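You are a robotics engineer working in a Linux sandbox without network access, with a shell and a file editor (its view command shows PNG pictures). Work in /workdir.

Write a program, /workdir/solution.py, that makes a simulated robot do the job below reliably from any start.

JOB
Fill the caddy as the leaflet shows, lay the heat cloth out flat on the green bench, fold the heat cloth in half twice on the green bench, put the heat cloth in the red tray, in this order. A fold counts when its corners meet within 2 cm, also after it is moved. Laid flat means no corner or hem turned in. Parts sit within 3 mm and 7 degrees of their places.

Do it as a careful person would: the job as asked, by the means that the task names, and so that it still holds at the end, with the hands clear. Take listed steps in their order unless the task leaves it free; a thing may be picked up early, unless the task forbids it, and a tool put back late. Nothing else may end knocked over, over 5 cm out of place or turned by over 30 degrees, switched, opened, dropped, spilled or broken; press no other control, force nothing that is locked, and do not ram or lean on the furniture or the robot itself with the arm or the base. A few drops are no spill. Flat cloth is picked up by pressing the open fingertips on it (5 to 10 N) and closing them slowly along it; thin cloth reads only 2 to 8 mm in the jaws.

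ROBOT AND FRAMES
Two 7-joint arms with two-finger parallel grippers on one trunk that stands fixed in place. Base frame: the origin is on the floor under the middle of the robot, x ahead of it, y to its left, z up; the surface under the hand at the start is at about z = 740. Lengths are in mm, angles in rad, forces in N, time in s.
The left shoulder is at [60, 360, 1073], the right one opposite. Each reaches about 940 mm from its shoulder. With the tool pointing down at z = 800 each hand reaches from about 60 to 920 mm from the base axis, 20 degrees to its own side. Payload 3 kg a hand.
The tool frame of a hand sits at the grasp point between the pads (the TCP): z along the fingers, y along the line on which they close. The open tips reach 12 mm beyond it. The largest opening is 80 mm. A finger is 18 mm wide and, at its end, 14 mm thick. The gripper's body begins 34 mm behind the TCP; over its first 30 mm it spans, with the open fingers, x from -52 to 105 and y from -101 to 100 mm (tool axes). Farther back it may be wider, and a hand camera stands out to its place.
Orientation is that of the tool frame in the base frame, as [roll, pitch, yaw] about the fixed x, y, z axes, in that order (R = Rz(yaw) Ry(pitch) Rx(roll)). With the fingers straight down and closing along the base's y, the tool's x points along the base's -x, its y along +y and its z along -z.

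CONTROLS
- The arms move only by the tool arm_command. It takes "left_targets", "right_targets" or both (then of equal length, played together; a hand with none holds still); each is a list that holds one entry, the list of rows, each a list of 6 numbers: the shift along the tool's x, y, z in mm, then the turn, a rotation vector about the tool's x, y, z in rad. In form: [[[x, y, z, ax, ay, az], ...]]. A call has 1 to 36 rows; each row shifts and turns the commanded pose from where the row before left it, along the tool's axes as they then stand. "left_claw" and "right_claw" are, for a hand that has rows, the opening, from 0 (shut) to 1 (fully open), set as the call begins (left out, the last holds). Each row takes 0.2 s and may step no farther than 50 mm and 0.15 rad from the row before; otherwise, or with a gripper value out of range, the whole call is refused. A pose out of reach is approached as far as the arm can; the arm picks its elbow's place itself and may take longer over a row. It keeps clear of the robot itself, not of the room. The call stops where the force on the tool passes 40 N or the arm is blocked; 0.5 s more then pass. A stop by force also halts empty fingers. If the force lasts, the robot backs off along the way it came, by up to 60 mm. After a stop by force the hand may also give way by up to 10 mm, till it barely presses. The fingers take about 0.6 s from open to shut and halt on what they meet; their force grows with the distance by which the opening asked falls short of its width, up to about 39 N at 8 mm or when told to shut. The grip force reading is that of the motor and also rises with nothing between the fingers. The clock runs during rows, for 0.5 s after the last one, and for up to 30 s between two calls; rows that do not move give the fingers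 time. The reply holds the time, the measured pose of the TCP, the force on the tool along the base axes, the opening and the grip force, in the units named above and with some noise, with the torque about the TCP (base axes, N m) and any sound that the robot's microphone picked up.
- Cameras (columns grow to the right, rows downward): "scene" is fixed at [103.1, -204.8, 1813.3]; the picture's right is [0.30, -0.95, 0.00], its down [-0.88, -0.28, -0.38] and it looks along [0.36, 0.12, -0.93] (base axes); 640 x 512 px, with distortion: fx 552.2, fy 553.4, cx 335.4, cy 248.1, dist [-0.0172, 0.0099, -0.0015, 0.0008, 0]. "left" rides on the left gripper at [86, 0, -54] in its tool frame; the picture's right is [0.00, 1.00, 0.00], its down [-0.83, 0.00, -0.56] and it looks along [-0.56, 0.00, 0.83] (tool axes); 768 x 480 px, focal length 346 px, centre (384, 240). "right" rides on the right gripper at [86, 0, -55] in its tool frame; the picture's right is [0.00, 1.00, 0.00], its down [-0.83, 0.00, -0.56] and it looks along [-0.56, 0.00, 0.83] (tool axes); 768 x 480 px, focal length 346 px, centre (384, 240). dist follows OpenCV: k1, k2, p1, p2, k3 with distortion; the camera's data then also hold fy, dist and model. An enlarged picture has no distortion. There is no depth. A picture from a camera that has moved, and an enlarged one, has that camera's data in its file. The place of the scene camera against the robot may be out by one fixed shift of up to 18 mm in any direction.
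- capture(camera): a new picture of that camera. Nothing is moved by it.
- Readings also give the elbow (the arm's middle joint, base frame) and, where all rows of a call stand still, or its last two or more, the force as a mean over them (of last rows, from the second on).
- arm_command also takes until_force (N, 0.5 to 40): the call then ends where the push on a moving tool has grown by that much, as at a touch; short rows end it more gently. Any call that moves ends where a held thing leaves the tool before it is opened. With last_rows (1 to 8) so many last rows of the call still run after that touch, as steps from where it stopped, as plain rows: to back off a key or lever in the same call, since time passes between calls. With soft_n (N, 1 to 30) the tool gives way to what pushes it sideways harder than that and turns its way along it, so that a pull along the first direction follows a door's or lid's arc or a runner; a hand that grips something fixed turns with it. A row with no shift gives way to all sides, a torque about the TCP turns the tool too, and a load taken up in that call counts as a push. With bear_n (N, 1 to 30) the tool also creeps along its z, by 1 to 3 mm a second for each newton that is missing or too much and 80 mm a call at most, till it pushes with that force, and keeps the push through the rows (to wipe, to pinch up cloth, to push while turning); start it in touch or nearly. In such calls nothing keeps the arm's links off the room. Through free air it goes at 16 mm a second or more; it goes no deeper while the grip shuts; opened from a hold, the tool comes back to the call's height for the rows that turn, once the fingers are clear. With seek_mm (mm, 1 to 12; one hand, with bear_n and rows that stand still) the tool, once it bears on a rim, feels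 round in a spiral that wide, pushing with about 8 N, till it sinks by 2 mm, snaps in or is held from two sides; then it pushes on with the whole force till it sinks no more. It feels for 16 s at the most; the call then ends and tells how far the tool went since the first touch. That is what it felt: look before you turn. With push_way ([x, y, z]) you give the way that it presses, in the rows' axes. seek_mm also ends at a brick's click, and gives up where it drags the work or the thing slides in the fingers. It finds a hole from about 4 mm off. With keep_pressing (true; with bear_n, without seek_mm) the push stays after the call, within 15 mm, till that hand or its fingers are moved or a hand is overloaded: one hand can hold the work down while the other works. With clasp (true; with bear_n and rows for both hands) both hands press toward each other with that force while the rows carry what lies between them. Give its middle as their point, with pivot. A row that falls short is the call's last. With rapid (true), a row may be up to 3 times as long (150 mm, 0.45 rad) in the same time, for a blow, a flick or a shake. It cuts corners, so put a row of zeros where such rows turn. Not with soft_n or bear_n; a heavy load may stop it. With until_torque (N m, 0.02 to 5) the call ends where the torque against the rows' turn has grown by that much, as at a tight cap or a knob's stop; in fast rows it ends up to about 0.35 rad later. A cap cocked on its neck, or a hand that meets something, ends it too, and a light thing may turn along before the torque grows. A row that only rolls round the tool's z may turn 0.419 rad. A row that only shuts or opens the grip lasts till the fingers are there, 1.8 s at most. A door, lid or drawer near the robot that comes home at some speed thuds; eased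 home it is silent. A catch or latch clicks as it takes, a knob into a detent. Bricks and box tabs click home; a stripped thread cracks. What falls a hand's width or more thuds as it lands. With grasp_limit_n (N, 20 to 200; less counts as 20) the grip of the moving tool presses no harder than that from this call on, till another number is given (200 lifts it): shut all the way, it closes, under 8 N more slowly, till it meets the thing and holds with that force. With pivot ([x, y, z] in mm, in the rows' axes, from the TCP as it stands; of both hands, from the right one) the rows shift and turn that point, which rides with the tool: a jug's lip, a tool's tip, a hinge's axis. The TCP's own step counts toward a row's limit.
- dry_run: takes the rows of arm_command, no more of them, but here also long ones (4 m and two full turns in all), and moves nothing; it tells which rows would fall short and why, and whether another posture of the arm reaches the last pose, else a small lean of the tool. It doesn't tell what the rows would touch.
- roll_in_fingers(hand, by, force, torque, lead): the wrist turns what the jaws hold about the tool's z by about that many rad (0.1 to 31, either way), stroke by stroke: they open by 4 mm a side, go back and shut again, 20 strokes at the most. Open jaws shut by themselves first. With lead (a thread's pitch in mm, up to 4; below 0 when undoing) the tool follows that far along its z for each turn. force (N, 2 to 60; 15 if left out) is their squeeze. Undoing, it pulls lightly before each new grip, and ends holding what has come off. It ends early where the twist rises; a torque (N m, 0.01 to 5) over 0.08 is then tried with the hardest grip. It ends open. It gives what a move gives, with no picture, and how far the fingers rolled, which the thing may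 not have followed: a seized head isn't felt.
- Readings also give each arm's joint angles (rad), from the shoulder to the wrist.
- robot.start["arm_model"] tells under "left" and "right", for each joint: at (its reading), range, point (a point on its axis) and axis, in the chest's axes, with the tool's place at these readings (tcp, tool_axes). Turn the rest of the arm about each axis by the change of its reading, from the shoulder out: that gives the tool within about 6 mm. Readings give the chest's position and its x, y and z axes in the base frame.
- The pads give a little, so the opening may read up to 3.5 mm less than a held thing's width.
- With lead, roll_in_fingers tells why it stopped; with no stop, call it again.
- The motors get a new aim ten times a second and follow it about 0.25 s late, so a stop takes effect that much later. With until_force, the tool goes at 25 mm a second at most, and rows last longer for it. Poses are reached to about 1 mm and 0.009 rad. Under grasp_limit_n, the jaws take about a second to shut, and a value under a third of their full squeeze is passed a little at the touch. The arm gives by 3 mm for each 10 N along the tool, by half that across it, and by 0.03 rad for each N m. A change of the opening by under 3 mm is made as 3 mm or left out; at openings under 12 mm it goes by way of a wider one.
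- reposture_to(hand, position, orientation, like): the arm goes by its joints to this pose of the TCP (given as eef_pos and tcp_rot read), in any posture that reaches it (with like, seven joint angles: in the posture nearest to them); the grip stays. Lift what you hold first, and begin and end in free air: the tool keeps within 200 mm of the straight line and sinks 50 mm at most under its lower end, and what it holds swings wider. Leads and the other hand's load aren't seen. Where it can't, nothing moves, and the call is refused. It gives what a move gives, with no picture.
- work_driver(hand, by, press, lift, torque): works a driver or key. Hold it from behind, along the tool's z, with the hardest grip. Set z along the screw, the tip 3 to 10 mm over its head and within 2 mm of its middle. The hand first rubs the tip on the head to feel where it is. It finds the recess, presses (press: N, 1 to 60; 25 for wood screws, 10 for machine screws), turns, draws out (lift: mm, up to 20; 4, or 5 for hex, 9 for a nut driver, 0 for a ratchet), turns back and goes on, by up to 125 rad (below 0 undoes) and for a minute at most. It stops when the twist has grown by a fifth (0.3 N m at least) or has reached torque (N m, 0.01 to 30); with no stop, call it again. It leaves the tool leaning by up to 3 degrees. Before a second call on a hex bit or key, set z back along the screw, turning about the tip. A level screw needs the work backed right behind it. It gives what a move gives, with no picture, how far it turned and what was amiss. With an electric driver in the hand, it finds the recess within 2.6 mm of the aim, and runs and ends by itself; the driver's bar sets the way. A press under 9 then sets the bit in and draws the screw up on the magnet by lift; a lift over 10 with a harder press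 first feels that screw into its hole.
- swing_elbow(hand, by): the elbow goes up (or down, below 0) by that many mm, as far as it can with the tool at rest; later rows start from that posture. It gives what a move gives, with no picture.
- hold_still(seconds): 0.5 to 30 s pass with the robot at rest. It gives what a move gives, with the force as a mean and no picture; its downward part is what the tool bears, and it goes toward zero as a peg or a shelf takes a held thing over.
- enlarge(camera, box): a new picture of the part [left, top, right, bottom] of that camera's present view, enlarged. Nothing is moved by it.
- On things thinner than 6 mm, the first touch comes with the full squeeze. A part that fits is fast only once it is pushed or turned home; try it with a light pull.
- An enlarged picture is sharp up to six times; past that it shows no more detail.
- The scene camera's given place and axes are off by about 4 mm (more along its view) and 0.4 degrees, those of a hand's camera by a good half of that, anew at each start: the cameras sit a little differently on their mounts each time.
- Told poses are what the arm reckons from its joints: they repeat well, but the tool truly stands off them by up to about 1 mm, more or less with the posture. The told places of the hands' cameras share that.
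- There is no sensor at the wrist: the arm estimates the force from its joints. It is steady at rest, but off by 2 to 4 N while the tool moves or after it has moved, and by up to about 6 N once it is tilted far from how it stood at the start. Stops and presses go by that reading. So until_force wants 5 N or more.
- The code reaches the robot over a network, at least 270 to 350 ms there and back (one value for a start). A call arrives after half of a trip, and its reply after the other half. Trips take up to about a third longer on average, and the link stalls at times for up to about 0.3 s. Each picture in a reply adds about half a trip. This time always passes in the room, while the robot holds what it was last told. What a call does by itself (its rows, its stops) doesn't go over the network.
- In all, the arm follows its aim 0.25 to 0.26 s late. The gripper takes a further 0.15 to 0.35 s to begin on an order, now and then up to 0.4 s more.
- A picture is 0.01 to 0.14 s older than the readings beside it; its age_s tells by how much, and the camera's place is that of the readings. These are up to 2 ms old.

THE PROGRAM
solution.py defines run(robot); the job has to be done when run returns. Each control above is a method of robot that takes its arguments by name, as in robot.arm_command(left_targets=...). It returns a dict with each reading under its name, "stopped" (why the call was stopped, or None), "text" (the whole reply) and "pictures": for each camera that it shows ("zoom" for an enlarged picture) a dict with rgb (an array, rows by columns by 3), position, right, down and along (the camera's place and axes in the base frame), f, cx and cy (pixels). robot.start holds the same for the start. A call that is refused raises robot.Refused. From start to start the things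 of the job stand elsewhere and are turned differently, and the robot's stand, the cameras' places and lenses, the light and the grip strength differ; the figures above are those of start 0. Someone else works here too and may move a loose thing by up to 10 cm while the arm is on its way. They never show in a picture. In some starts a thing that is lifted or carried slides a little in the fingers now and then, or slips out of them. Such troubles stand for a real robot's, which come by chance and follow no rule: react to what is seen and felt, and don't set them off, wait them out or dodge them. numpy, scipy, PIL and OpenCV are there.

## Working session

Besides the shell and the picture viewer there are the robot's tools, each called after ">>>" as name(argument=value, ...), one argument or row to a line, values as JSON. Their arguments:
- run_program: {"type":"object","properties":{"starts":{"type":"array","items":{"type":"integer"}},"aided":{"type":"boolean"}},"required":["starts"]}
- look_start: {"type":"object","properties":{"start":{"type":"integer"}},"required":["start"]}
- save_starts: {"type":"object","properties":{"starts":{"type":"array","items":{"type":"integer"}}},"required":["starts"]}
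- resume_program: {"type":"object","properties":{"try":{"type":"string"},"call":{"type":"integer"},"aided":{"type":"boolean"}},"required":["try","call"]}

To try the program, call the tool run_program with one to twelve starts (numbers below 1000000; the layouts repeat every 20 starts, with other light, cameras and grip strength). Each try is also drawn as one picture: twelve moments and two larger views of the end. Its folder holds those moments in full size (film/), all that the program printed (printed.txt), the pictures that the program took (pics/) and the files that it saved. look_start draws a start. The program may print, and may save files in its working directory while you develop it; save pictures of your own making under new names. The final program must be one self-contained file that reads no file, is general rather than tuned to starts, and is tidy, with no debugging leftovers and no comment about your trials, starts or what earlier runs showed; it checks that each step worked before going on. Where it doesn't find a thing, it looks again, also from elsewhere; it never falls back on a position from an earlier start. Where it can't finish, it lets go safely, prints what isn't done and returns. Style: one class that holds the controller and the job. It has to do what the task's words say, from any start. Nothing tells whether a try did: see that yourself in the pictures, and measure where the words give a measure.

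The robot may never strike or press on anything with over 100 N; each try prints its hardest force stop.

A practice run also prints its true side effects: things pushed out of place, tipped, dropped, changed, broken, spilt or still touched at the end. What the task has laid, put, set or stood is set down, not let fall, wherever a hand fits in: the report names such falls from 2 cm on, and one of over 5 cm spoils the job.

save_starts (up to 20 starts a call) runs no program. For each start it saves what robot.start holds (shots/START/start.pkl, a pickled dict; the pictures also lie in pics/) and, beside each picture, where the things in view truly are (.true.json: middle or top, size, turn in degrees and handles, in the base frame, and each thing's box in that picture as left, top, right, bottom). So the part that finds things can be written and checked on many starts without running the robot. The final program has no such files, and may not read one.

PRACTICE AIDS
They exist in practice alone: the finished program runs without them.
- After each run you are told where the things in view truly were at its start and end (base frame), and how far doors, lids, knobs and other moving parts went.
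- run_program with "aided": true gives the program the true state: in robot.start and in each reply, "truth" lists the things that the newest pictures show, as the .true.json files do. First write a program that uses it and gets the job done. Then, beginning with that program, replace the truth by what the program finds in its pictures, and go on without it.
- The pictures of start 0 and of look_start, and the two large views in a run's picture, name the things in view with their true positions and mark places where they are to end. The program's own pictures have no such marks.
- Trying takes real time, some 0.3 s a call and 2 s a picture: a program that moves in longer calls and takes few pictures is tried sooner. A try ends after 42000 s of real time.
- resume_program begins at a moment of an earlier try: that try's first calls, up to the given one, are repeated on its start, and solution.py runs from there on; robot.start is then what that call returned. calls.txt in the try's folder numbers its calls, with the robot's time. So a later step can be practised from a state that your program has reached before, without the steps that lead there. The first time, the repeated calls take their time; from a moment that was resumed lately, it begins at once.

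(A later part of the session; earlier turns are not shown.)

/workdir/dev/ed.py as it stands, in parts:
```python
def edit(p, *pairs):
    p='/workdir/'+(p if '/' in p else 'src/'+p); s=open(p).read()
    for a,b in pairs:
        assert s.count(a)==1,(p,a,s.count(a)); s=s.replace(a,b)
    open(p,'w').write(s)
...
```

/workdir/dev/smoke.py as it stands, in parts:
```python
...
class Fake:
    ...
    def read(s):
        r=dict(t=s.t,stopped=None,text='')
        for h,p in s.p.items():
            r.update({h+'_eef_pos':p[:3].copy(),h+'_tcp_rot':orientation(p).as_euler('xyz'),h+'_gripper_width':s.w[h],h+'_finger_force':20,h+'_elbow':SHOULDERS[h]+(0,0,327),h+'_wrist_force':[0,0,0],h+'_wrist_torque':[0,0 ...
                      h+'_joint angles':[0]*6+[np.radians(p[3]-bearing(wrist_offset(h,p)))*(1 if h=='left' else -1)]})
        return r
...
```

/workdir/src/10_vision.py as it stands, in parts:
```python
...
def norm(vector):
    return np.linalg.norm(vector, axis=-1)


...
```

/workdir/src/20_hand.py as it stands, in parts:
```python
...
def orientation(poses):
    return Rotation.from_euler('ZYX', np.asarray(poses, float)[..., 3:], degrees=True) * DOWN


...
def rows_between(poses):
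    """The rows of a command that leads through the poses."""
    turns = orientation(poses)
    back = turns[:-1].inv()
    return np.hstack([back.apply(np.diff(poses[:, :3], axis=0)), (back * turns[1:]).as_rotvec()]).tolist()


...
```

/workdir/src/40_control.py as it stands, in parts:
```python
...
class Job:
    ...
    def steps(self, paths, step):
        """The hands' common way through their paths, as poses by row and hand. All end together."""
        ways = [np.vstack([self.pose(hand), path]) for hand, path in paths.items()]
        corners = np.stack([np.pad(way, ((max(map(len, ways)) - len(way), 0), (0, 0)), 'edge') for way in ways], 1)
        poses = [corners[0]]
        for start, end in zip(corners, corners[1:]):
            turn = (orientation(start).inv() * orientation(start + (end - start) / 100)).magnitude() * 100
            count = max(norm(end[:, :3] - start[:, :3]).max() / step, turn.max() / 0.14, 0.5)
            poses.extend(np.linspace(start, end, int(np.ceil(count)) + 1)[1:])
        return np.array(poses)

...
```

```bash
cd /workdir && cat src/60_cloth.py; cat src/final/run.py; cat dev/smoke.py
```

```text
    # ------------------------------------------------------------ handling the cloth

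    def free_room(self, cells):
        """How far places are from the things on the bench and from its edge."""
        return np.minimum(self.room_at(cells), -gap(self.bench, cells))

    def spot_cloth(self):
        """The rough place of the cloth, from wide views."""
        cells = grid((150, -700), (1000, 700), 5)
        views = [self.look_from(place, 1230) for place in ((520, 150), (520, -80))]
        for view, thing in product(views, self.things()):
            hide(view, thing)
        mask = largest(heap(views, cells, self.bench))
        return cells[mask].mean(0) if mask.any() else self.tray[:2]

    def see_tray(self):
        """Measure the tray's place again, with the right camera; at first also that end of the bench."""
        views = [self.look_from(self.tray[:2] + shift, 1230, hand='right') for shift in ((30, 250), (30, 0))]
        if self.tray_home is None:
            self.cameras['right'].cast = views[0].cast = views[1].cast = colour_cast(views)
            self.bench = box((0, 0, 0), (self.bench[:, 0].min(), find_bench(views)[:, 1].min()), self.bench.max(0))
        self.tray = find_tray(views, self.bench)

    def align_camera(self, hand):
        """Correct the place of a hand's camera, by looking down at the bench both ways round."""
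        place = (SHOULDERS[hand][:2] + (420, 0)) * (1, 0.45)
        yaw = bearing(place - SHOULDERS[hand][:2])
        views = [self.look_from(place, 1230, 34, yaw + turn, hand=hand) for turn in (90, -90)]
        shift = mounting_shift(views, grid(place - 300, place + 300, 1.5))
        self.note('aligned', hand, shift)
        self.cameras[hand].error[:2] += shift

    def viewer(self, place):
        """The hand whose camera looks best at a place."""
        return 'left' if norm(place - self.tray[:2]) > 170 else 'right'

    def see_cloth(self, place):
        """The cloth from three places above it. Follows it if it is not where it was expected."""
        for _ in range(4):
            hand = self.viewer(place)
            yaw = LOOKING[hand]
            views = [self.look_from(place + turned(offset, yaw), 1230, pitch, yaw, at(place, BENCH), 255, hand)
                     for *offset, pitch in ((150, -115, 46), (150, 115, 46), (20, 0, 34))]
            for view, thing in product(views, self.things()):
                hide(view, thing)
            cells = grid(place - 260, place + 260, 1.25)
            cloth = find_cloth(views, cells, gap(self.bench, cells) < -3)
            self.note('cloth', cloth and (cloth.centre, cloth.share))
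            if cloth is None:
                place = self.spot_cloth()
                continue
            cloth.views = views
            middle = (cloth.outline.min(0) + cloth.outline.max(0)) / 2
            if norm(middle - place) < 20 or norm(cloth.outline - place).max() < 250:
                break
            place = middle
        if cloth is None:
            raise Unfinished('the cloth was not found')
        return cloth

    def has_cloth(self, hand):
        return 0.9 < self.width(hand) < 13

    def approach(self, plans):
        """Bring the open hands over the pinches of the first plan that the arms can follow.

        Gives that plan, with the hands' way back.
        """
        for hand in SHOULDERS:
            self.park(hand)
        for plan in plans:
            paths = {hand: self.way(hand, self.pose(hand), raised(pose, 880), 960) for hand, pose in plan.poses.items()}
            rows, onward = self.steps(paths, 40), getattr(plan, 'paths', plan.poses)
            if hands_apart(rows) and self.can_follow(
                    {hand: np.vstack([paths[hand], pose, onward[hand]]) for hand, pose in plan.poses.items()}):
                plan.back = dict(zip(paths, self.steps(paths, 48)[::-1].swapaxes(0, 1)))
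                if self.move(paths, opening={hand: pinch.opening for hand, pinch in plan.pinches.items()}, rest=1) and all(
                        map(self.unwind, paths)):
                    return plan
                for hand in SHOULDERS:
                    self.park(hand)
        return None

    def touch(self, poses, heights, step=15):
        """Lower hands over the cloth's heights to their poses on the bench, the last bit slowly."""
        def above(rises):
            return {hand: [pose + (0, 0, rise, 0, 0, 0) for rise in rises(hand)] for hand, pose in poses.items()}

        if not self.move(above(lambda hand: [8 + heights[hand]]), step=step):
            return False
        self.move(above(lambda hand: [4, 2.8, 1.8, 0.8, 0, -0.6, -1.2]), step=4, until_force=25)
        return True

    def pinch(self, poses, heights, force=7):
        """Raise a ridge of cloth between the pressed fingertips, ease off and shut them on it.

        Gives the hands that then hold it.
        """
        if not self.touch(poses, heights):
            return []
        self.grip(poses, None, rows=3, bear_n=force)
        pressed = {hand: self.pose(hand) for hand in poses}
        self.grip(poses, np.clip(0.42 * min(map(self.width, poses)), 14, 20), rows=2, bear_n=force)
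        rise = 2.0 if self.readings['stopped'] else 2 + 0.3 * force  # a stop takes the give out of the arms
        self.move({hand: pose + (0, 0, rise, 0, 0, 0) for hand, pose in pressed.items()}, step=4, rest=2)
        self.shut(poses)
        return [hand for hand in poses if self.has_cloth(hand)]

    def shut(self, hands):
        """Shut the fingers. Those that halt with little force get a new start."""
        for last in (False, False, True):
            self.grip(hands, 0, rows=2)
            self.note('pinch', [(h, self.pose(h)[2].round(1), self.width(h), self.readings[h + '_finger_force']) for h in hands])
            hands = [hand for hand in hands if self.readings[hand + '_finger_force'] < 9]
            if last or not hands:
                break
            self.grip(hands, 13, rows=2)

    def undo_pinch(self, poses, opening):
        """Open the fingers and lift them a little. A ridge that they held is drawn flat again."""
        holding = {hand: pose for hand, pose in poses.items() if self.has_cloth(hand)}
        if holding:
            self.grip(holding, 13, rows=2)
            self.move({hand: self.pose(hand) + (0, 0, 1, 0, 0, 0) for hand in holding}, rest=1)  # a hand that gave way returns
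            if self.touch(holding, dict.fromkeys(holding, -4), 2):
                self.grip(holding, None, rows=3, bear_n=7)
                self.grip(holding, opening, rows=2, bear_n=7)
        self.move({hand: self.pose(hand) + (0, 0, 20, 0, 0, 0) for hand in poses}, step=6)
        self.grip(poses, opening, rows=3)

    def release(self, hands, opening=36):
        """Let go of the cloth and rise from it slowly."""
        self.released = [self.pose(hand)[:2] for hand in hands]
        self.grip(hands, opening, rows=2)
        self.rise(hands)

    def rise(self, hands):
        self.move({hand: [self.pose(hand) + (0, 0, 15, 0, 0, 0)] for hand in hands}, step=5)
        self.move({hand: [raised(self.pose(hand), 900)] for hand in hands}, step=22)

    def lift_cloth(self, paths):
        """Lift the cloth along the paths, slowly at first. False if it was lost or the way was barred."""
        return (self.move({hand: path[0] for hand, path in paths.items()}, step=22)
                and self.move({hand: path[1:] for hand, path in paths.items()}, rest=1)
                and all(map(self.has_cloth, paths)))

    def lead(self, paths, step, rest=0):
        """Lead the held cloth along paths. False if it was lost or the way was barred.

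        A light grip may be reported as lost while the cloth is still between the fingers; then the move goes on.
        """
        for stops in range(12):
            rows = self.steps(paths, step)
            if not all(map(self.has_cloth, paths)):
                break
            if self.move(paths, step=step, rest=rest):
                return True
            if 'left the tool' not in self.readings['text'] and (stops > 1 or 'out of reach' not in self.readings['text']):
                break
            reached = norm(rows - list(map(self.pose, paths))).sum(1).argmin()
            paths = dict(zip(paths, rows[min(reached + 1, len(rows) - 1):].swapaxes(0, 1)))
        return False

    def lead_in_legs(self, paths, legs):
        """Lead the held cloth along paths, in legs of (poses, step, rest). False if it was lost or the way was barred."""
        ends = np.cumsum([leg[0] for leg in legs])
        return all(self.lead({hand: path[end - count:end] for hand, path in paths.items()}, step, rest)
                   for end, (count, step, rest) in zip(ends, legs))

    def lay_with_both(self, hem_side, flip, bundled):
        """Stretch the cloth that hangs from both hands and lay it on the work square, turned over if asked.

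        The pinched hem is on its far side (1) or its near one (-1).
        """
        def swing(place, height, span):
            return swinging_paths(self.poses(), [(*place, height, turn, span)])

        def has_room(place):  # a wall stands behind the bench
            return self.room_at(place + hem).min() > 5 and (place + 0.8 * hem)[:, 0].max() < self.bench[:, 0].max() - 105

        middle, turn = self.square[:2], self.square[2]
        loose = self.move(swing(middle, HANG, 400 if bundled else CLOTH - 2 * INSET + 8), step=2.5, until_force=6)
        taut = station_of(self.poses())[4] - (0 if loose else 12)
        self.note('taut', taut, [(self.width(h), self.force(h)) for h in SHOULDERS])
        if not all(map(self.has_cloth, SHOULDERS)):
            return
        hem = across(heading(turn)) * np.linspace(-CLOTH / 2, CLOTH / 2, 11)[:, None]
        way, spans = -hem_side if flip else hem_side, np.arange(taut, min(taut, 290) - 1, -50)
        for side, reach, aside, span, most in product((way, -way), range(124, 0, -12), (0, -20), spans, (430, 380)):
            ahead = heading(turn) * side
            end = placed((reach * side, aside), self.square)
            run = next((run for run in range(most, 330, -10) if has_room(end - ahead * run)), 330)
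            start = swing(end - ahead * run, HANG - 15, span)
            paths = {hand: laying_path(hand, pose[:2], pose[3], -ahead * run, 1066, self.obstacles(), pose[4] * (span < 260))
                     for hand, pose in facing((*end, 900, turn, span)).items()}
            if all(path is not None for path in paths.values()) and self.can_follow(
                    {hand: np.vstack([start[hand], path]) for hand, path in paths.items()}):
                self.note('lay', side, reach, run, aside, span, side != hem_side)
                self.bias *= side * hem_side
                if self.lead(start, 30):
                    self.lay(paths, side == hem_side)
                return

    def lay(self, paths, hem_ahead):
        """Let the hanging cloth come to rest at the start of the paths, lay it down along them, and let go.

        A pinched hem that is ahead would fall under the cloth. So it is drawn out and pressed flat.
        """
        if self.lead_in_legs(paths, ((1, 30, 3), (2, 20, 0), (3, 48, 0), (1, 10, 0))) and hem_ahead:
            self.note('laid', [self.width(h) for h in paths])
            ends = {hand: path[-1] - (0, 0, 5, 0, 0, 0) for hand, path in paths.items()}
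            self.undo_pinch(ends, 54)
            self.grip(ends, 0, rows=2)
            if not any(map(self.has_cloth, paths)):
                self.move({hand: smoothing_path(end, unit((end - paths[hand][-2])[:2])) for hand, end in ends.items()},
                          step=4, until_force=25)
        if all(self.pose(hand)[2] < BENCH + 60 for hand in paths):
            self.release(paths, 36 * any(map(self.has_cloth, paths)))

    def lay_with_one(self, hand):
        """Lift the cloth by one point and lay it across the work square. If that fails, let it sink there."""
        self.park(OTHER[hand])
        self.lift_cloth(lifting_paths({hand: self.pose(hand)}, self.square))
        middle, angles = self.square[:2], self.square[2] + np.array([45, -45, 20, -20, 0]) * (1 if hand == 'left' else -1)
        paths = (laying_path(hand, middle + heading(angle) * reach, angle, -(reach + 270) * heading(angle), 1210, self.obstacles())
                 for reach in range(220, 0, -30) for angle in angles)
        for path in islice((path for path in paths if path is not None and self.can_follow({hand: path})), 1):
            self.note('one', path[-1], path[0])
            self.lay({hand: path}, False)
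        if self.has_cloth(hand):
            self.note('SINK')
            self.travel(hand, air_pose(hand, middle, BENCH + 50, self.pose(hand)[3]), 1000)
            self.release([hand])

    def put_cloth_down(self):
        """If the cloth is still held, lay it out with one hand."""
        holding = list(filter(self.has_cloth, SHOULDERS))
        if holding:
            self.grip(holding, 0, rows=2)
            self.grip([OTHER[holding[-1]]], 50, rows=2)
            self.lay_with_one(holding[-1])

    def rub(self, cloth, spots, way):
        """Lead shut fingertips along a track over the cloth."""
        plan = self.approach(rubbing_plans(cloth, spots, way, self.obstacles()))
        if plan is None:
            return
        self.show(cloth, plan, 'rub')
        if self.touch(plan.poses, dict.fromkeys(plan.poses, 4)):
            self.move({plan.hand: plan.track}, step=4, until_force=25)
            self.note('rubstop', self.readings['stopped'])
        self.rise(plan.poses)
        self.move(plan.back)
        self.note('rubbed', self.truth())

    def relay(self, cloth, choices, flip=False):
        """Take the cloth by the pinches of one of the choices and lay it out, turned over if asked.

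        Gives the pinches by which it was held, or None if it was left as it lay, since one missed.
        """
        choices = [(worth - 0.4 * sum(norm(pinch.place - spot) < 45 for pinch in pinches for spot in self.avoided), pinches)
                   for worth, pinches in choices]
        plan = self.approach(spreading_plans(choices, self.square, self.obstacles()))
        if plan is None:
            raise Unfinished('the cloth is out of reach')
        self.show(cloth, plan, ('FLIP ' if flip else '') + ' '.join(f'{p.kind[:2]}{p.worth:.1f}' for h, p in sorted(plan.pinches.items())))
        self.note('kinds', {hand: pinch.kind for hand, pinch in plan.pinches.items()})
        hands = self.pinch(plan.poses, {hand: 0.6 * height_near(cloth, pose[:2], 25) for hand, pose in plan.poses.items()})
        if len(hands) < len(plan.poses) and not (hands and len(self.avoided) > 3):
            self.avoided += [pinch.place for hand, pinch in plan.pinches.items() if hand not in hands]
            self.undo_pinch(plan.poses, 36)
            self.rise(plan.poses)
            self.move(plan.back)
            return None
        if len(hands) == 2 and self.lift_cloth(plan.paths):
            *middle, _, angle, _ = station_of(plan.poses)
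            self.bias = self.bias + self.square[2] - angle if cloth.share > 0.48 else 45.0
            self.lay_with_both(1 if (middle - cloth.centre) @ heading(angle) > 0 else -1, flip, self.released and cloth.share < 0.7)
        self.put_cloth_down()
        self.avoided = [self.pose(hand)[:2] for hand in hands if plan.pinches[hand].kind == 'hem']
        return plan.pinches

    def unfold(self, place):
        """Open a fold that went wrong and lies at a pose, by the top layer at the corners farthest from the creases."""
        self.make_room()
        for deep in (1, 2, 1, 2):
            cloth = self.see_cloth(place[:2])
            holds = find_holds(cloth, deep)
            depths = np.array([hold.place @ heading(place[2]) + 15 * (hold.angle > 125) for hold in holds])
            self.avoided = []
            with suppress(Unfinished):
                if self.relay(cloth, hem_choices(cloth, list(compress(holds, depths < depths.min() + 50)))):
                    return

    def spread_cloth(self):
        """Lay the cloth out and rub it smooth till it lies flat.

        It is held by ever better holds, and at last by two corners. Where that opens nothing, two layers may
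        have been held, and the next holds are deep. A steep tent is pressed open. What is turned in underneath is
        left to trail once more; if it stays, the cloth is laid the other side up, where it can be stroked open.
        """
        def tries(flaw):
            return [old for old in rubbed if norm(flaw.place - old.place) < 30 and flaw.way @ old.way > 0.3
                    and max(flaw.lack, flaw.height) > 0.7 * max(old.lack, old.height)]

        def chances(flaw):
            if not flipped and (flat and flaw.lack < 7 and flaw.height < 14 if flaw.tent else flaw.height < 9):
                return 0
            return 1 + (flaw.height > 13) if flat or flaw.lack < 5 else 3 if flaw.height > 11 else 2

        place, rubbed, hung, share, flip, flipped = self.spot_cloth(), [], 0, 0, False, False
        for _ in range(80):
            cloth = self.see_cloth(place)
            place, flaws = cloth.centre, find_flaws(cloth)
            self.note('flaws', is_flat(cloth), [(f.place.round(), round(f.lack), round(f.height), round(f.thickness), 'T' * bool(f.tent), len(tries(f))) for f in flaws])
            worst = max(flaws, key=lambda flaw: flaw.lack, default=None)
            lack = worst.lack if worst else 0
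            nearly = cloth.share > 0.8 and lack < 75
            flat = is_flat(cloth) and lack < 13 and all(flaw.height < 25 for flaw in flaws)
            due = [flaw for flaw in flaws if len(tries(flaw)) < chances(flaw)]
            if nearly and due and len(rubbed) < 12 and (hung or flat):
                flaw = min(due, key=lambda flaw: len(tries(flaw)))
                flaw.stroked = not tries(flaw)[-1].stroked if tries(flaw) and flipped else flip or not flaw.tent
                self.rub(cloth, stroking(flaw) if flaw.stroked else pressing(flaw), flaw.way)
                rubbed.append(flaw)
            elif flat:
                self.show(cloth, None, 'FLAT')
                return cloth
            else:
                pressed_in = bool(worst and tries(worst) and (lack < 30 or worst.height < 12))
                flip = nearly and hung + pressed_in > 1
                bundled = cloth.share < 0.45 and self.released
                deep = abs(cloth.share - share) < 0.04 and share < 0.7 and not bundled
                holds = find_holds(cloth, deep)
                for hold in holds:
                    hold.worth *= 0.75 if nearly and lack > 9 and (hold.place - worst.place) @ worst.way > -60 else 1
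                    hold.vain = cloth.share < 0.7 and any(norm(hold.place - spot) < 55 for spot in self.released)
                pinches = self.relay(cloth, bundle_choices(cloth, holds, self.released) if bundled else hem_choices(cloth, holds), flip)
                if pinches:
                    corners = [pinch.place for pinch in pinches.values() if pinch.kind == 'corner']
                    wide = len(corners) == 2 and norm(corners[0] - corners[1]) > 245 and cloth.share > 0.45
                    place, rubbed, hung = self.square[:2], [], 1 if flip else hung + (wide and not deep or nearly)
                    share, flipped = 0 if deep else cloth.share, flipped or flip
        raise Unfinished('the cloth could not be laid flat')

    def work(self):
        """Do the steps of the job in their order. If one fails, say what is left undone."""
        steps = {'fill the caddy': self.fill_caddy, 'lay out, fold and put away the cloth': self.tidy_cloth}
        try:
            for name, step in list(steps.items()):
                step()
                del steps[name]
        except (Unfinished, self.robot.Refused) as trouble:
            print(f'Not done: {"; ".join(steps)} ({trouble}).')
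        finally:
            try:
                self.clear_hands()
            except (Unfinished, self.robot.Refused) as trouble:
                print(f'Not done: clear the hands ({trouble}).')


def run(robot):
    Job(robot).work()
import os,subprocess; subprocess.run(['/workdir/build.sh',os.environ.get('B','run_all')]); os.makedirs('/tmp/smoke',exist_ok=True); os.chdir('/tmp/smoke'); open('log.txt','w')
exec(open('/workdir/dev/steps.py').read()); exec(open('/workdir/solution.py').read())
PARKED={'left': tool_pose((400, 330), 1080, -40), 'right': tool_pose((400, -350), 1080, 20)}
class Fake:
    Refused=KeyError; start={}
    def __init__(s): s.p={h:PARKED[h].copy() for h in PARKED}; s.w={h:80 for h in PARKED}; s.t=0
    def hold_still(s,**k): return s.read()
    def read(s):
        r=dict(t=s.t,stopped=None,text='')
        for h,p in s.p.items():
            r.update({h+'_eef_pos':p[:3].copy(),h+'_tcp_rot':orientation(p).as_euler('xyz'),h+'_gripper_width':s.w[h],h+'_finger_force':20,h+'_elbow':SHOULDERS[h]+(0,0,327),h+'_wrist_force':[0,0,0],h+'_wrist_torque':[0,0,0],
                      h+'_joint angles':[0]*6+[np.radians(p[3]-bearing(wrist_offset(h,p)))*(1 if h=='left' else -1)]})
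        return r
    def arm_command(s,**k):
        for h in s.p:
            rows=k.get(h+'_targets',[[]])[0]; assert len(rows)<=36
            for r in rows:
                r=np.array(r); assert norm(r[:3])<=(150 if k.get("rapid") else 50) and norm(r[3:])<=0.15,r
                R=orientation(s.p[h]); e=(R*Rotation.from_rotvec(r[3:])*DOWN.inv()).as_euler('ZYX',degrees=True); e[0]=s.p[h][3]+wrap(e[0]-s.p[h][3]); s.p[h]=np.r_[s.p[h][:3]+R.apply(r[:3]),e]
            if h+'_claw' in k: s.w[h]=max(k[h+'_claw']*80,6)
            s.t+=0.2*len(rows)
        return s.read()
    def dry_run(s,**k): return dict(text='every row is in reach')
def fake_job(run):
    job=Job.__new__(Job); job.robot=Fake(); job.readings=job.robot.read(); job.parking=PARKED; job.nv=0; job.avoided=[]; job.look=lambda *a: None; vars(job).update(pickle.load(open(f'/workdir/runs/{run}/state.pkl','rb'))); return job
def rect(pose,a,b):
    cells=grid(np.array(pose[:2])-260,np.array(pose[:2])+260,1.25); mask=gap(box(pose,(-a/2,-b/2),(a/2,b/2)),cells)<0
    return Record(cells=cells,mask=mask,heights=np.float32(mask*1.5),outline=outline_of(mask,cells),centre=np.array(pose[:2]),share=a*b/330**2)
Job.show=lambda s,c,p,t='': s.note(t,p and {h:q.round() for h,q in p.poses.items()})
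def _cloth_w(s, **k):
    r=_ac(s, **k)
    for h in s.p:
        if s.w[h]==6: s.w[h]=4.8
    return s.read()
_ac=Fake.arm_command; Fake.arm_command=_cloth_w
if __name__=='__main__':
  for run in sys.argv[1:]:
    job=fake_job(run); t=time.time(); job.loose=[]; job.tray=np.array(job.tray if job.tray_home is None else job.tray_home); job.tray_home=job.tray.copy(); job.bench=box((0,0,0),(job.bench[:,0].min(),job.tray[1]-232),job.bench.max(0)); job.truth=lambda: None
    _st=Job.slide_tray; asides=[]
    def slide(a):
        asides.append(round(a)); job.see_tray=lambda: setattr(job,'tray',job.tray_home-(0,a,0)); _st(job,a)
    job.slide_tray=slide; job.make_room()
    c=rect(job.square,330,330); c.outline=c.outline+0.03*(c.outline-c.centre)[:,::-1]*(1,0)
    job.see_cloth=lambda p: c; job.see_corner=lambda *a: 30; job.released=[job.square[:2]+eval(os.environ.get('UP','(-100,0)'))]; job.bias=float(os.environ.get("BIAS",45))
    h=job.halve(c); q=job.quarter(rect(h,165,330),h[2])
    ok=q and job.stow(rect(np.r_[q.place[:2],q.place[2]+45],165,165),q.place[2],q.twist); job.slide_tray(0)
    print(run[4:],job.tray.round(),'sq',job.square,'half',h.round(),'q',q and (q.place.round(),int(q.twist),*[(a[0],int(p[4]),q.paths[a][2][:2].round(),round(q.cost)) for a,p in q.poses.items()]),q and (ok-job.tray).round(),asides,round(time.time()-t,1))
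    if os.environ.get('Q'): continue
    job.make_room(); job.note=lambda *a: None; t=time.time()
    c=rect(job.square,330,305); c.share=.93; res=[]
    job.show=lambda c,p,t='': res.append((t,p and len(p.poses),p and round(p.cost),p and round(norm(np.ptp([x[:2] for x in p.poses.values()],axis=0)))))
    for f in find_flaws(c): job.rub(c,stroking(f),f.way); f.lack=10; job.rub(c,pressing(f),f.way)
    c=rect(job.square,330,330); job.relay(c,hem_choices(c,find_holds(c)),True); c=rect(job.square+(0,0,45),420,90); job.released=[placed((190,0),job.square+(0,0,45))]; job.relay(c,bundle_choices(c,find_holds(c),job.released))
    c=rect(q.place+(0,0,45),168,168); job.unfold(q.place); print('   ',res,round(time.time()-t,1))
```

```bash
cd /workdir && cat src/20_hand.py; cat dev/hooks.py; cat dev/run_all.py
```

```text
# ---------------------------------------------------------------- the hand and its ways
# A tool pose is (x, y, z, yaw, pitch, roll). With all angles zero the fingers point down, close
# along y, and the camera is on the robot's side. Pitch leans the wrist away from the camera.

DOWN = Rotation.from_euler('y', 180, degrees=True)
SHOULDERS = {'left': np.array([60.0, 360.0, 1073.0]), 'right': np.array([60.0, -360.0, 1073.0])}
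OTHER = {'left': 'right', 'right': 'left'}
WRIST_REACH = (292.0, 768.0)
OUTWARD = {'left': -90.0, 'right': 90.0}  # yaws at which the hands face each other, cameras outward
LOOKING = {'left': 70.0, 'right': -70.0}  # yaws at which the cameras reach farthest across the bench
LEAFLET_TOP = BENCH + 265
CARRY = HOLE_FLOOR + TUBE.height + 28  # height at which the foot of a part clears all others


def orientation(poses):
    return Rotation.from_euler('ZYX', np.asarray(poses, float)[..., 3:], degrees=True) * DOWN


def tool_pose(place, height, yaw=0.0, pitch=0.0, roll=0.0):
    return np.array([place[0], place[1], height, yaw, pitch, roll], float)


def raised(poses, height):
    poses = np.array(poses, float)
    poses[..., 2] = height
    return poses


def pose_with(point, place, pose):
    """The pose, shifted so that a point of the tool's frame comes to a place."""
    return np.r_[place - orientation(pose).apply(point), pose[3:]]


def rows_between(poses):
    """The rows of a command that leads through the poses."""
    turns = orientation(poses)
    back = turns[:-1].inv()
    return np.hstack([back.apply(np.diff(poses[:, :3], axis=0)), (back * turns[1:]).as_rotvec()]).tolist()


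def wrist_offset(hand, poses):
    """From the shoulder to the wrist."""
    return poses[..., :3] - 210 * orientation(poses).apply(UP) - SHOULDERS[hand]


def strain(hand, poses):
    """How far poses go beyond the arm's easy range, in mm of reach or degrees of twist."""
    offset = wrist_offset(hand, poses)
    twist = (poses[..., 3] - bearing(offset.T)) * (1 if hand == 'left' else -1)
    return np.max([WRIST_REACH[0] - norm(offset), norm(offset) - WRIST_REACH[1], -200 - twist, twist - 110], 0)


def within_reach(hand, poses):
    """The poses, shifted toward or away from the shoulder as far as the arm needs it."""
    offset = wrist_offset(hand, poses)
    low, high = (np.sqrt(np.maximum(limit ** 2 - offset[:, 2] ** 2, 0)) for limit in WRIST_REACH)
    level = norm(offset[:, :2])
    poses = poses.copy()
    poses[:, :2] += unit(offset[:, :2]) * (np.clip(level, low, high) - level)[:, None]
    return poses


def clearance(poses, opening, points, closing=False):
    """For each pose, how near the hand comes to any of the points; negative where it covers one."""
    half, inner = opening / 2, -1e3 if closing else opening / 2
    boxes = np.array([  # spans along the tool's x, sideways from its middle, and behind the TCP
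        (-9, 9, inner, half + 14, -12, 6), (-9, 9, inner, half + 17, 6, 12), (-9, 9, inner, half + 21, 12, 17),
        (-10, 10, inner, half + 26, 17, 35), (-21, 21, -1e3, 101, 34, 100), (-27, 27, -1e3, 101, 55, 100),
        (-52, 0, -1e3, 17, 44, 100), (0, 80, -1e3, 17, 69, 100), (75, 106, -1e3, 16, 49, 100),
        (-58, 58, -1e3, 58, 100, 280)], np.float32)
    poses = np.atleast_2d(poses)
    nearest = np.full(len(poses), 60.0)
    for index, (pose, axes) in enumerate(zip(poses, orientation(poses).as_matrix())):
        local = ((points - pose[:3]) @ axes * (1, 1, -1)).astype(np.float32)
        local[:, 1] = np.abs(local[:, 1])
        local = local[(np.abs(local[:, :2]).max(1) < 150) & (local[:, 2] > -50), None]
        if len(local):
            outside = np.maximum(boxes[:, ::2] - local, local - boxes[:, 1::2])
            nearest[index] = (norm(np.maximum(outside, 0)) + np.minimum(outside.max(-1), 0)).min()
    return nearest


def part_points(name, pose, foot=BENCH):
    """Points on the surface of an upright part."""
    part = PARTS[name]
    rim = placed(ring(part.radius, 16, part.square)[0], pose)
    top = part.height if name in TUBE_COLOURS else part.band[1]
    layers = [at(rim, foot + height) for height in np.arange(top, 20, -9)]
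    return np.vstack(layers + [at([pose] * 3, foot + np.linspace(top, part.height, 3))])


def caddy_points(pose):
    return at(placed(grid((-85, -55), (86, 56), 10).reshape(-1, 2), pose), CADDY_TOP)


def leaflet_points(pose):
    points = grid((0, -216), (193, 217), 12).reshape(-1, 2)
    heights = np.interp(points[:, 0], (0, 136, 160, 193), (BENCH + 15, LEAFLET_TOP, LEAFLET_TOP, BENCH + 15))
    return at(placed(points, pose), heights)


def tray_points(pose):
    return at(placed(ring(115, 80, square=True)[0], pose), BENCH + 30)


def wall_points(bench):
    """Points on the wall behind the bench."""
    return np.insert(grid((-700, BENCH + 60), (400, 1400), 40).reshape(-1, 2), 0, bench[:, 0].max() + 12, axis=1)


def grip_options(name, pose, height, pitch, shift, opening, points):
    """The tool poses within reach that hold a standing part, with the room that each leaves."""
    yaws = pose[2] + np.arange(-450, 451, 90 if PARTS[name].square else 5)
    poses = np.column_stack([at(pose[:2] + heading(yaws) * shift, height), yaws, 0 * yaws + pitch, 0 * yaws])
    strains = np.maximum(strain('left', poses), strain('left', poses + (0, 0, 70, 0, 0, 0)))
    poses, strains = poses[strains < 0], strains[strains < 0]
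    room = clearance(poses, opening, points[norm(points[:, :2] - pose[:2]) < 230]) if len(poses) else strains
    return poses, room, 0.02 * np.maximum(strains + 30, 0)


def plan_transfers(name, start, goal, floor, points):
    """Ways to take a part from one pose to another, best first.

    The hand keeps its lean, so that the part stays upright. A deep grip holds best; where neighbours
    leave no room for it, it is higher or off centre, or ends a little above the floor of the hole.
    """
    part = PARTS[name]
    shifts, drops = ((0, -4, 4), (0, 6, 12, 16) if floor > BENCH else (0,)) if part.square else ((0,), (0,))
    plans = []
    for grip, pitch, shift, drop in product(part.grips, range(-30, 31, 10), shifts, drops):
        base = 0.15 * (grip - part.grips[0]) + max(0.04 * pitch, -0.08 * pitch) + 0.2 * abs(shift) + 0.13 * drop
        if len(plans) >= 8 and base > sorted(plan.cost for plan in plans)[7]:
            continue
        picks, pick_room, pick_cost = grip_options(name, start, BENCH + grip, pitch, shift,
                                                   2 * part.radius + 14, points)
        places, room, cost = grip_options(name, goal, floor + drop + grip, pitch, shift, 2 * part.radius + 3, points)
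        pick_cost = pick_cost + 0.06 * np.maximum(12 - pick_room, 0) ** 2 + 1e3 * (pick_room < 2)
        cost = cost + 0.25 * np.maximum(3 - room, 0) ** 2 + 1e3 * (room < -4)
        costs = base + pick_cost[:, None] + cost + 0.003 * np.abs(picks[:, 3:4] - places[:, 3])
        if costs.size and costs.min() < 1e3:
            pick, place = np.unravel_index(costs.argmin(), costs.shape)
            plans.append(Record(pick=picks[pick], place=places[place], shift=shift, drop=drop, cost=costs.min(),
                                carry=CARRY + grip))
    return sorted(plans, key=lambda plan: plan.cost)[:8]


def plan_rightings(name, pose, points, skews=(0, -40, 40)):
    """Ways to grip a part that lies, best first, each with the pitch at which the hand sets it down.

    A hand that leans far enough can stand the part up; the arm does that best with a lean to its side.
    Otherwise it only takes the part to a better place. Fingers that close askew turn the part their way.
    """
    part = PARTS[name]
    middle, plans = part.band[1] / 2, []
    for turn, pitch, share, skew in product(range(-540, 541, 180), (-27, -14, 0, 15, 30, 50), (0.45, 0.6, 0.75), skews):
        place = placed((2 * middle * share - middle, 0), pose)
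        pick = tool_pose(place, BENCH + 17 - 2 * (pitch == 0), pose[2] + turn + skew, pitch)
        upright = not skew and pitch == (-27 if turn % 360 else 50) and 2 * middle * share > 36
        twist = abs(pick[3] - bearing(place - SHOULDERS['left'][:2]) + 60)
        if strain('left', raised([pick] * 2, (pick[2], 960))).max() > 0 or (abs(pitch) > 20 and twist > 80):
            continue
        opening = 2 * part.radius + (34 if skew else 16)
        room = clearance(pick, opening, points)[0]
        if room > 2:
            foot = at(placed((-middle, 0), pose), BENCH + part.radius) if upright else at(place, BENCH)
            cost = 0.1 * abs(2 * middle * share - 65) + 0.02 * twist + 0.4 * abs(skew) - min(room, 12) - 8 * upright
            plans.append(Record(pick=pick, opening=opening, foot=foot, upright=upright, turn=turn, cost=cost,
                                pitch=pitch + upright * (90 if turn % 360 else -90)))
    return sorted(plans, key=lambda plan: plan.cost)[:8]


# ---- dev hooks (not in the final file)
import os, pickle, time, traceback
np.set_printoptions(precision=2, suppress=True, linewidth=200)
def _note(self, *a):
    with open('log.txt', 'a') as f: f.write(f"[{self.readings['t']:.0f}] " + ' '.join(str(np.round(x, 2) if isinstance(x, (float, np.floating)) else x) for x in a).replace('array', '').replace('np.float64', '') + '\n')
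Job.note = _note
def _trace(name, show=lambda s, r, a: ''):
    f = getattr(Job, name)
    def g(self, *a, **k):
        r = f(self, *a, **k); t = show(self, r, a)
        if t is not None: self.note(name, t)
        return r
    setattr(Job, name, g)
def _odd(s, r, a):
    extra = [l for l in s.readings['text'].split('\n') if not l.startswith(('t:', 'left_', 'right_', 'stops so far', 'chest', 'left joints', 'right joints'))]
    if r is False and 'as much as was asked' not in str(extra): return (extra, [(h, s.pose(h).round(), np.atleast_2d(a[0][h])[-1].round()) for h in a[0]])
_trace('move', _odd)
_trace('can_follow', lambda s, r, a: None if r else 'no')
_trace('reset_posture')
_look = Job.look
def _keep(self, hand, *a, **k):
    v = _look(self, hand, *a, **k); self.nv = getattr(self, 'nv', 0) + 1
    os.makedirs('views', exist_ok=True)
    pickle.dump(dict(png=cv2.imencode('.png', v.rgb.astype(np.uint8))[1], hand=hand, told=v.told, focal=v.focal, centre=v.centre, cast=v.cast, err=self.cameras[hand].error,
                     pose=self.pose(hand), poses={h: self.pose(h) for h in SHOULDERS}, width=self.width(hand), t=self.readings['t'], truth=getattr(self.robot, 'last_truth', None),
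                     known={k: getattr(self, k, None) for k in ('caddy', 'leaflet', 'bench', 'tray')}), open(f'views/{self.nv:03d}.pkl', 'wb'))
    return v
Job.look = _keep
class Spy:
    def __init__(s, robot): s.r = robot; s.last_truth = None; s.Refused = robot.Refused; s.start = robot.start
    def __getattr__(s, n):
        f = getattr(s.r, n)
        def g(**k):
            r = f(**k)
            if n in ('capture', 'enlarge') and r.get('truth') is not None: s.last_truth = r['truth']
            if 'left_eef_pos' in r and n not in ('capture', 'enlarge'):
                ex = [l[:200] for l in r['text'].split('\n') if l and not l.startswith(('t:', 'left_', 'right_', 'stops so far', 'chest', 'left joints', 'right joints'))]
                a = {q: (len(v[0]) if 'targets' in q else round(v * 80, 1) if 'claw' in q else v) for q, v in k.items()}
                with open('trace.txt', 'a') as o: o.write(f"{r['t']:.1f} {n[:5]} {a} " + ' | '.join(f"{np.round(r[h + '_eef_pos'], 1).tolist()} w{r[h + '_gripper_width']} g{r[h + '_finger_force']} F{np.round(r[h + '_wrist_force']).astype(int).tolist()} q{np.round(r[h + '_joint angles'], 1).tolist()} e{np.round(r[h + '_elbow']).astype(int).tolist()}" for h in ('left', 'right')) + f' {ex}\n')
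            return r
        return g
def ortho(cloth):
    pts = at(cloth.cells, BENCH + np.where(cloth.mask, cv2.GaussianBlur(cloth.heights, (0, 0), 2), 1.5))
    v = cloth.views[-1]; im = sample(v, v.rgb, pts); free = sample(v, v.free, pts) > 0.99
    for v in cloth.views[:-1]:
        im[~free] = sample(v, v.rgb, pts)[~free]; free |= sample(v, v.free, pts) > 0.99
    im = im * 170 / np.percentile(im[cloth.mask].max(-1), 80)
    return np.ascontiguousarray(np.clip(im, 0, 255).astype(np.uint8)[::-1, ::-1])
def _show(self, cloth, plan, tag=''):
    os.makedirs('steps', exist_ok=True); self.ns = getattr(self, 'ns', 0) + 1
    im = ortho(cloth); n = im.shape[0]
    px = lambda p: tuple(int(round(n - 1 - a)) for a in ((np.asarray(p)[:2] - cloth.cells[0, 0]) / 1.25)[::-1])
    truth = [t for t in (getattr(self.robot, 'last_truth', None) or []) if 'own_corners' in t]
    pickle.dump(dict(cloth={k: v for k, v in vars(cloth).items() if k not in ('views', 'cells')}, origin=cloth.cells[0, 0], shape=cloth.cells.shape, im=cv2.imencode('.jpg', im, [1, 95])[1], truth=truth and truth[0],
                     plan=plan, view=self.nv, t=self.readings['t'], known={k: getattr(self, k, None) for k in ('caddy', 'leaflet', 'bench', 'tray', 'square')}), open(f'steps/{self.ns:02d}.pkl', 'wb'))
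    for t in truth:
        for i, c in enumerate(t['own_corners']): cv2.circle(im, px(c), 3, (0, 255, 255), -1); cv2.putText(im, str(i), px(np.array(c[:2]) + (4, -4)), 0, 0.6, (0, 255, 255), 2)
    for hand, p in (plan.pinches.items() if plan else []):
        d = across(heading(p.along)) * p.opening / 2
        cv2.line(im, px(p.place - d), px(p.place + d), (255, 0, 255) if hand == 'left' else (255, 255, 0), 2)
    if hasattr(plan, 'track'):
        cv2.arrowedLine(im, px(plan.track[0]), px(plan.track[-1]), (255, 0, 255) if plan.hand == 'left' else (255, 255, 0), 2)
        for h, p in plan.pinches.items(): cv2.circle(im, px(p.place), 6, (255, 0, 255) if h == 'left' else (255, 255, 0), 1)
    cv2.putText(im, f"{self.ns} t{self.readings['t']:.0f} {cloth.share:.2f} {tag}", (4, 20), 0, 0.7, (255, 255, 255), 2)
    cv2.imwrite(f'steps/{self.ns:02d}.png', im[..., ::-1])
    self.note('STEP', self.ns, truth and np.round(truth[0]['own_corners']).tolist(), plan and {h: (p.round(), round(plan.pinches[h].opening)) for h, p in plan.poses.items()})
Job.show = _show
def save_state(job): pickle.dump({k: v for k, v in vars(job).items() if k not in ('robot', 'readings')}, open('state.pkl', 'wb'))
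def restore(robot, src):
    job = Job(Spy(robot)); n = os.getcwd().split('start')[-1]
    vars(job).update(pickle.load(open(f'/workdir/runs/{src}_start{n}/state.pkl', 'rb'))); job.nv = job.ns = 0; job.parking['right'][1] = max(job.tray[1] - 60, -480)
    return job
def guarded(job, f):
    try: f(job)
    except Unfinished as e: job.note('UNFINISHED', e)
    except Exception: job.note(traceback.format_exc()); print('CRASH')
    job.note('end')
def corners_now(job):
    job.robot.capture(camera='left')
    t = [t for t in job.robot.last_truth if 'own_corners' in t]
    return np.array(t[0]['own_corners']) if t else None
_trace('grip', lambda s, r, a: (s.readings['stopped'], [(h, s.pose(h)[:3], s.force(h), s.width(h)) for h in a[0]]) if s.readings['stopped'] else None)
def _truth(self):
    t = [t for t in (self.robot.capture(camera='scene').get('truth') or []) if 'own_corners' in t] if self.robot.start.get('truth') else []
    if not t: return None
    c = np.array(t[0]['own_corners']); d = sorted(round(float(norm(a - b))) for a, b in combinations(c, 2))
    if d[-1] < 120 or d[1] < 60: return (c - c[0] * (1, 1, 0) - (0, 0, 741)).astype(int).tolist() if d[-1] < 120 else '', d[-1:] if d[-1] < 120 else d[:2]
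    return c.astype(int).tolist(), d
Job.truth = _truth
def _c4(self):
    t = [t for t in (self.robot.capture(camera='scene').get('truth') or []) if 'own_corners' in t] if self.robot.start.get('truth') else []
    return np.array(t[0]['own_corners']) if t else None
def _mark(self, name, direction, plan=None):
    X = _c4(self); self.qplan = plan; self.draws = 0
    if X is not None: setattr(self, name, set(np.argsort(X[:, :2] @ heading(direction))[2:].tolist())); return getattr(self, name)
Job.mark = _mark
def _stack(self, aside):
    plan = self.qplan; X = _c4(self); self.draws = getattr(self, 'draws', 0) + 1
    if X is None: return
    I, B, A = self.inner, self.lower, {0, 1, 2, 3}
    try: order = [list(s)[0] for s in ((A - I) & B, I & B, I - B, A - I - B)]
    except IndexError: order = [0, 1, 2, 3]
    h, = plan.poses; X = X[order]; self.D = max(norm(a - b) for a, b in combinations(X, 2)); z = X[:, 2] - 741; X = X - X[1]
    a, tw = plan.place[2], plan.twist; self.D2 = max(norm((a - b)[:2]) for a, b in combinations(X, 2))
    self.note('stack', aside, round(tw), (-X[:, :2] @ heading(a + tw)).round().astype(int), (-X[:, :2] @ heading(a - tw)).round().astype(int), z.astype(int), round(self.D), round(self.D2), self.width(h))
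Job.stack = _stack
def _elbow(s, r, a):
    low = [(h, np.round(s.readings[h + '_elbow']), s.pose(h).round()) for h in a[0] if s.readings.get(h + '_elbow', [0, 0, 1e4])[2] < 1150]
    if low and s.readings['t'] > getattr(s, 'te', 0): s.te = s.readings['t'] + 30; return 'ELBOW', low
_trace('move', _elbow)
def _report(self, cloth, length, crease):
    corners, tips, _ = find_corners(cloth); sides = np.sort(side_lengths(corners))
    self.note('FOLDED', length, is_oblong(cloth, length), sides.round(), [c.height for c in loose_corners(cloth, crease)], self.truth()); self.show(cloth, None, f'{sides.round()}')
Job.report = _report

LIMIT = 2000
_see = Job.see_cloth
def _limited(self, place):
    if self.readings['t'] > LIMIT + getattr(self, 'grace', 0): raise Unfinished('dev time limit')
    return _see(self, place)
Job.see_cloth = _limited
_fs = Job.fold_and_stow
def _graced(self, cloth):
    self.grace = 500; r = _fs(self, cloth); self.grace = 0; return r
Job.fold_and_stow = _graced
def body(job):
    try:
        job.fill_caddy(); save_state(job); job.note('CADDY DONE')
        job.tidy_cloth(); job.note('ALL DONE')
    finally: job.clear_hands()
def run(robot): guarded(Job(Spy(robot)), body)
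```

```bash
cd /workdir && python - <<'E'
exec(open('dev/ed.py').read())
edit('src/40_control.py',("""            turn = (orientation(start).inv() * orientation(start + (end - start) / 100)).magnitude() * 100
            count = max(norm(end[:, :3] - start[:, :3]).max() / step, turn.max() / 0.14, 0.5)
""","""            tenths = np.array([rows_between(leg) for leg in np.linspace(start, end, 11, axis=1)])
            count = max(10 * norm(tenths[..., :3]).max() / step - 1e-6, 10 * norm(tenths[..., 3:]).max() / 0.14, 0.5)
"""))
E
grep -n "def norm" -A3 src/10_vision.py; cat dev/ed.py | head -20
sed -i "s/'half',h.round(),/'half',h.round(),job.hp,/" dev/smoke.py
sed -i "s/^Job.show=lambda s,c,p,t='': s.note(t,p and {h:q.round() for h,q in p.poses.items()})/def _sh(s,c,p,t=''):\n    if t=='HALVE': s.hp=(round(wrap(bearing(p.poses['left']-p.poses['right'])-s.square[2],180)),round(p.turn))\nJob.show=_sh/" dev/smoke.py
Q=1 UP="(-100,-100)" python dev/smoke.py $(cat dev/layout_runs.txt) 2>&1 | cut -c1-230
```

```text
73:def norm(vector):
74-    return np.linalg.norm(vector, axis=-1)
75-
76-
def edit(p, *pairs):
    p='/workdir/'+(p if '/' in p else 'src/'+p); s=open(p).read()
    for a,b in pairs:
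        assert s.count(a)==1,(p,a,s.count(a)); s=s.replace(a,b)
    open(p,'w').write(s)
def between(p, a, b, new):
    p='/workdir/'+(p if '/' in p else 'src/'+p); s=open(p).read(); i=s.index(a); j=s.index(b,i+1) if b else len(s)
    open(p,'w').write(s[:i]+new+s[j:])
2568 solution.py
start240 [ 437. -486.    0.] sq [ 490. -190.   20.] half [450. -30. 110.] (0, 0) q (array([ 522., -287.,  200.]), 45, ('r', 22, array([ 722., -588.]), -154)) [  -6.  -18. -134.] [90, 14, 0] 3.6
start221 [ 542. -435.    0.] sq [530.  10.   0.] half [570. -70.  -2.] (88, 0) q (array([ 617., -128.,  -70.]), -45, ('r', 22, array([260.,   0.]), -150)) [  -5.   -5. -135.] [90, 0, 0] 3.2
start242 [ 590. -336.    0.] sq [570.   0.   0.] half [610. -70.  -2.] (88, 0) q (array([667., -69., -70.]), -45, ('r', 22, array([310.,  59.]), -135)) [  -5.   -5. -135.] [90, 0, 0] 3.2
start243 [ 440. -333.    0.] sq [520. -60.   0.] half [470.  30.  90.] (0, 0) q (array([ 555., -134.,  200.]), 45, ('r', 22, array([ 755., -435.]), -158)) [  -5.  -19. -135.] [90, 14, 0] 3.6
start244 [ 539. -438.    0.] sq [ 540. -190.    5.] half [ 570. -150.    3.] (88, 0) q (array([ 617., -131.,  -70.]), -45, ('r', 22, array([260.,  -3.]), -150)) [  -5.   -5. -135.] [90, 0, 0] 3.6
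start205 [ 539. -384.    0.] sq [ 530. -130.    5.] half [ 550. -150.    3.] (88, 0) q (array([ 624., -161.,  -65.]), -45, ('r', 22, array([265., -44.]), -132)) [  -6.  -45. -134.] [90, 42, 0] 4.1
start226 [ 488. -381.    0.] sq [ 530. -130.    5.] half [530. -90.   3.] (88, 0) q (array([ 572., -114.,  -70.]), -45, ('r', 22, array([218.,  14.]), -152)) [  -5.   -5. -135.] [90, 0, 0] 3.6
start247 [ 440. -432.    0.] sq [ 520. -150.   15.] half [ 590. -170.   -5.] (0, 70) q (array([ 555., -233.,  200.]), 45, ('r', 22, array([ 755., -534.]), -158)) [  -5.  -19. -135.] [90, 14, 0] 5.2
start208 [ 539. -282.    0.] sq [550. -20.   0.] half [570. -10.  -2.] (88, 0) q (array([622., -15., -70.]), -45, ('r', 22, array([265., 113.]), -140)) [  -6.   -4. -135.] [90, 0, 0] 3.7
start209 [ 587. -336.    0.] sq [570.   0.   0.] half [610. -70.  -2.] (88, 0) q (array([667., -69., -70.]), -45, ('r', 22, array([310.,  59.]), -135)) [  -4.   -5. -135.] [90, 0, 0] 3.1
start230 [ 437. -384.    0.] sq [ 530. -110.    0.] half [450. -30.  90.] (0, 0) q (array([ 552., -185.,  200.]), 45, ('r', 22, array([ 752., -486.]), -158)) [  -5.  -19. -135.] [90, 14, 0] 3.1
start231 [ 491. -333.    0.] sq [530. -70.   0.] half [510. -70.  -2.] (88, 0) q (array([567., -66., -70.]), -45, ('r', 22, array([215.,  62.]), -152)) [  -5.   -5. -135.] [90, 0, 0] 3.5
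start252 [ 491. -336.    0.] sq [ 460. -110.    0.] half [490. -70.  -2.] (88, 0) q (array([562., -99., -70.]), -45, ('r', 22, array([212.,  29.]), -151)) [  -5.  -34. -135.] [90, 29, 0] 3.6
start233 [ 440. -435.    0.] sq [ 480. -140.   20.] half [ 430. -190.  180.] (0, 70) q (array([ 555., -236.,  200.]), 45, ('r', 11, array([ 753., -537.]), -134)) [  -5.  -19. -135.] [90, 14, 0] 4.6
start234 [ 542. -387.    0.] sq [530. -80.   0.] half [570. -90.  -2.] (88, 0) q (array([ 622., -120.,  -70.]), -45, ('r', 22, array([265.,   8.]), -152)) [  -4.   -5. -135.] [90, 0, 0] 3.1
start235 [ 440. -333.    0.] sq [520. -90.   0.] half [450. -10. 110.] (0, 20) q (array([ 555., -134.,  200.]), 45, ('r', 22, array([ 755., -435.]), -158)) [  -5.  -19. -135.] [90, 14, 0] 4.1
start176 [ 542. -384.    0.] sq [ 530. -100.    0.] half [ 570. -110.   -2.] (88, 0) q (array([ 617., -117.,  -70.]), -45, ('r', 22, array([260.,  11.]), -152)) [  -5.   -4. -135.] [90, 0, 0] 3.2
start257 [ 542. -384.    0.] sq [ 540. -150.    0.] half [ 550. -150.   -2.] (88, 0) q (array([ 620., -165.,  -60.]), -45, ('r', 22, array([260., -59.]), -125)) [  -5.  -49. -135.] [90, 44, 0] 4.3
start258 [ 491. -336.    0.] sq [ 510. -110.    0.] half [510. -90.  -2.] (88, 0) q (array([562., -99., -70.]), -45, ('r', 22, array([212.,  29.]), -151)) [  -5.  -34. -135.] [90, 29, 0] 3.9
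start259 [ 590. -384.    0.] sq [580.   0.   0.] half [630. -70.  -2.] (88, 0) q (array([ 672., -117.,  -70.]), -45, ('r', 11, array([315.,   9.]), -123)) [  -6.   -4. -134.] [90, 0, 0] 3.3
```

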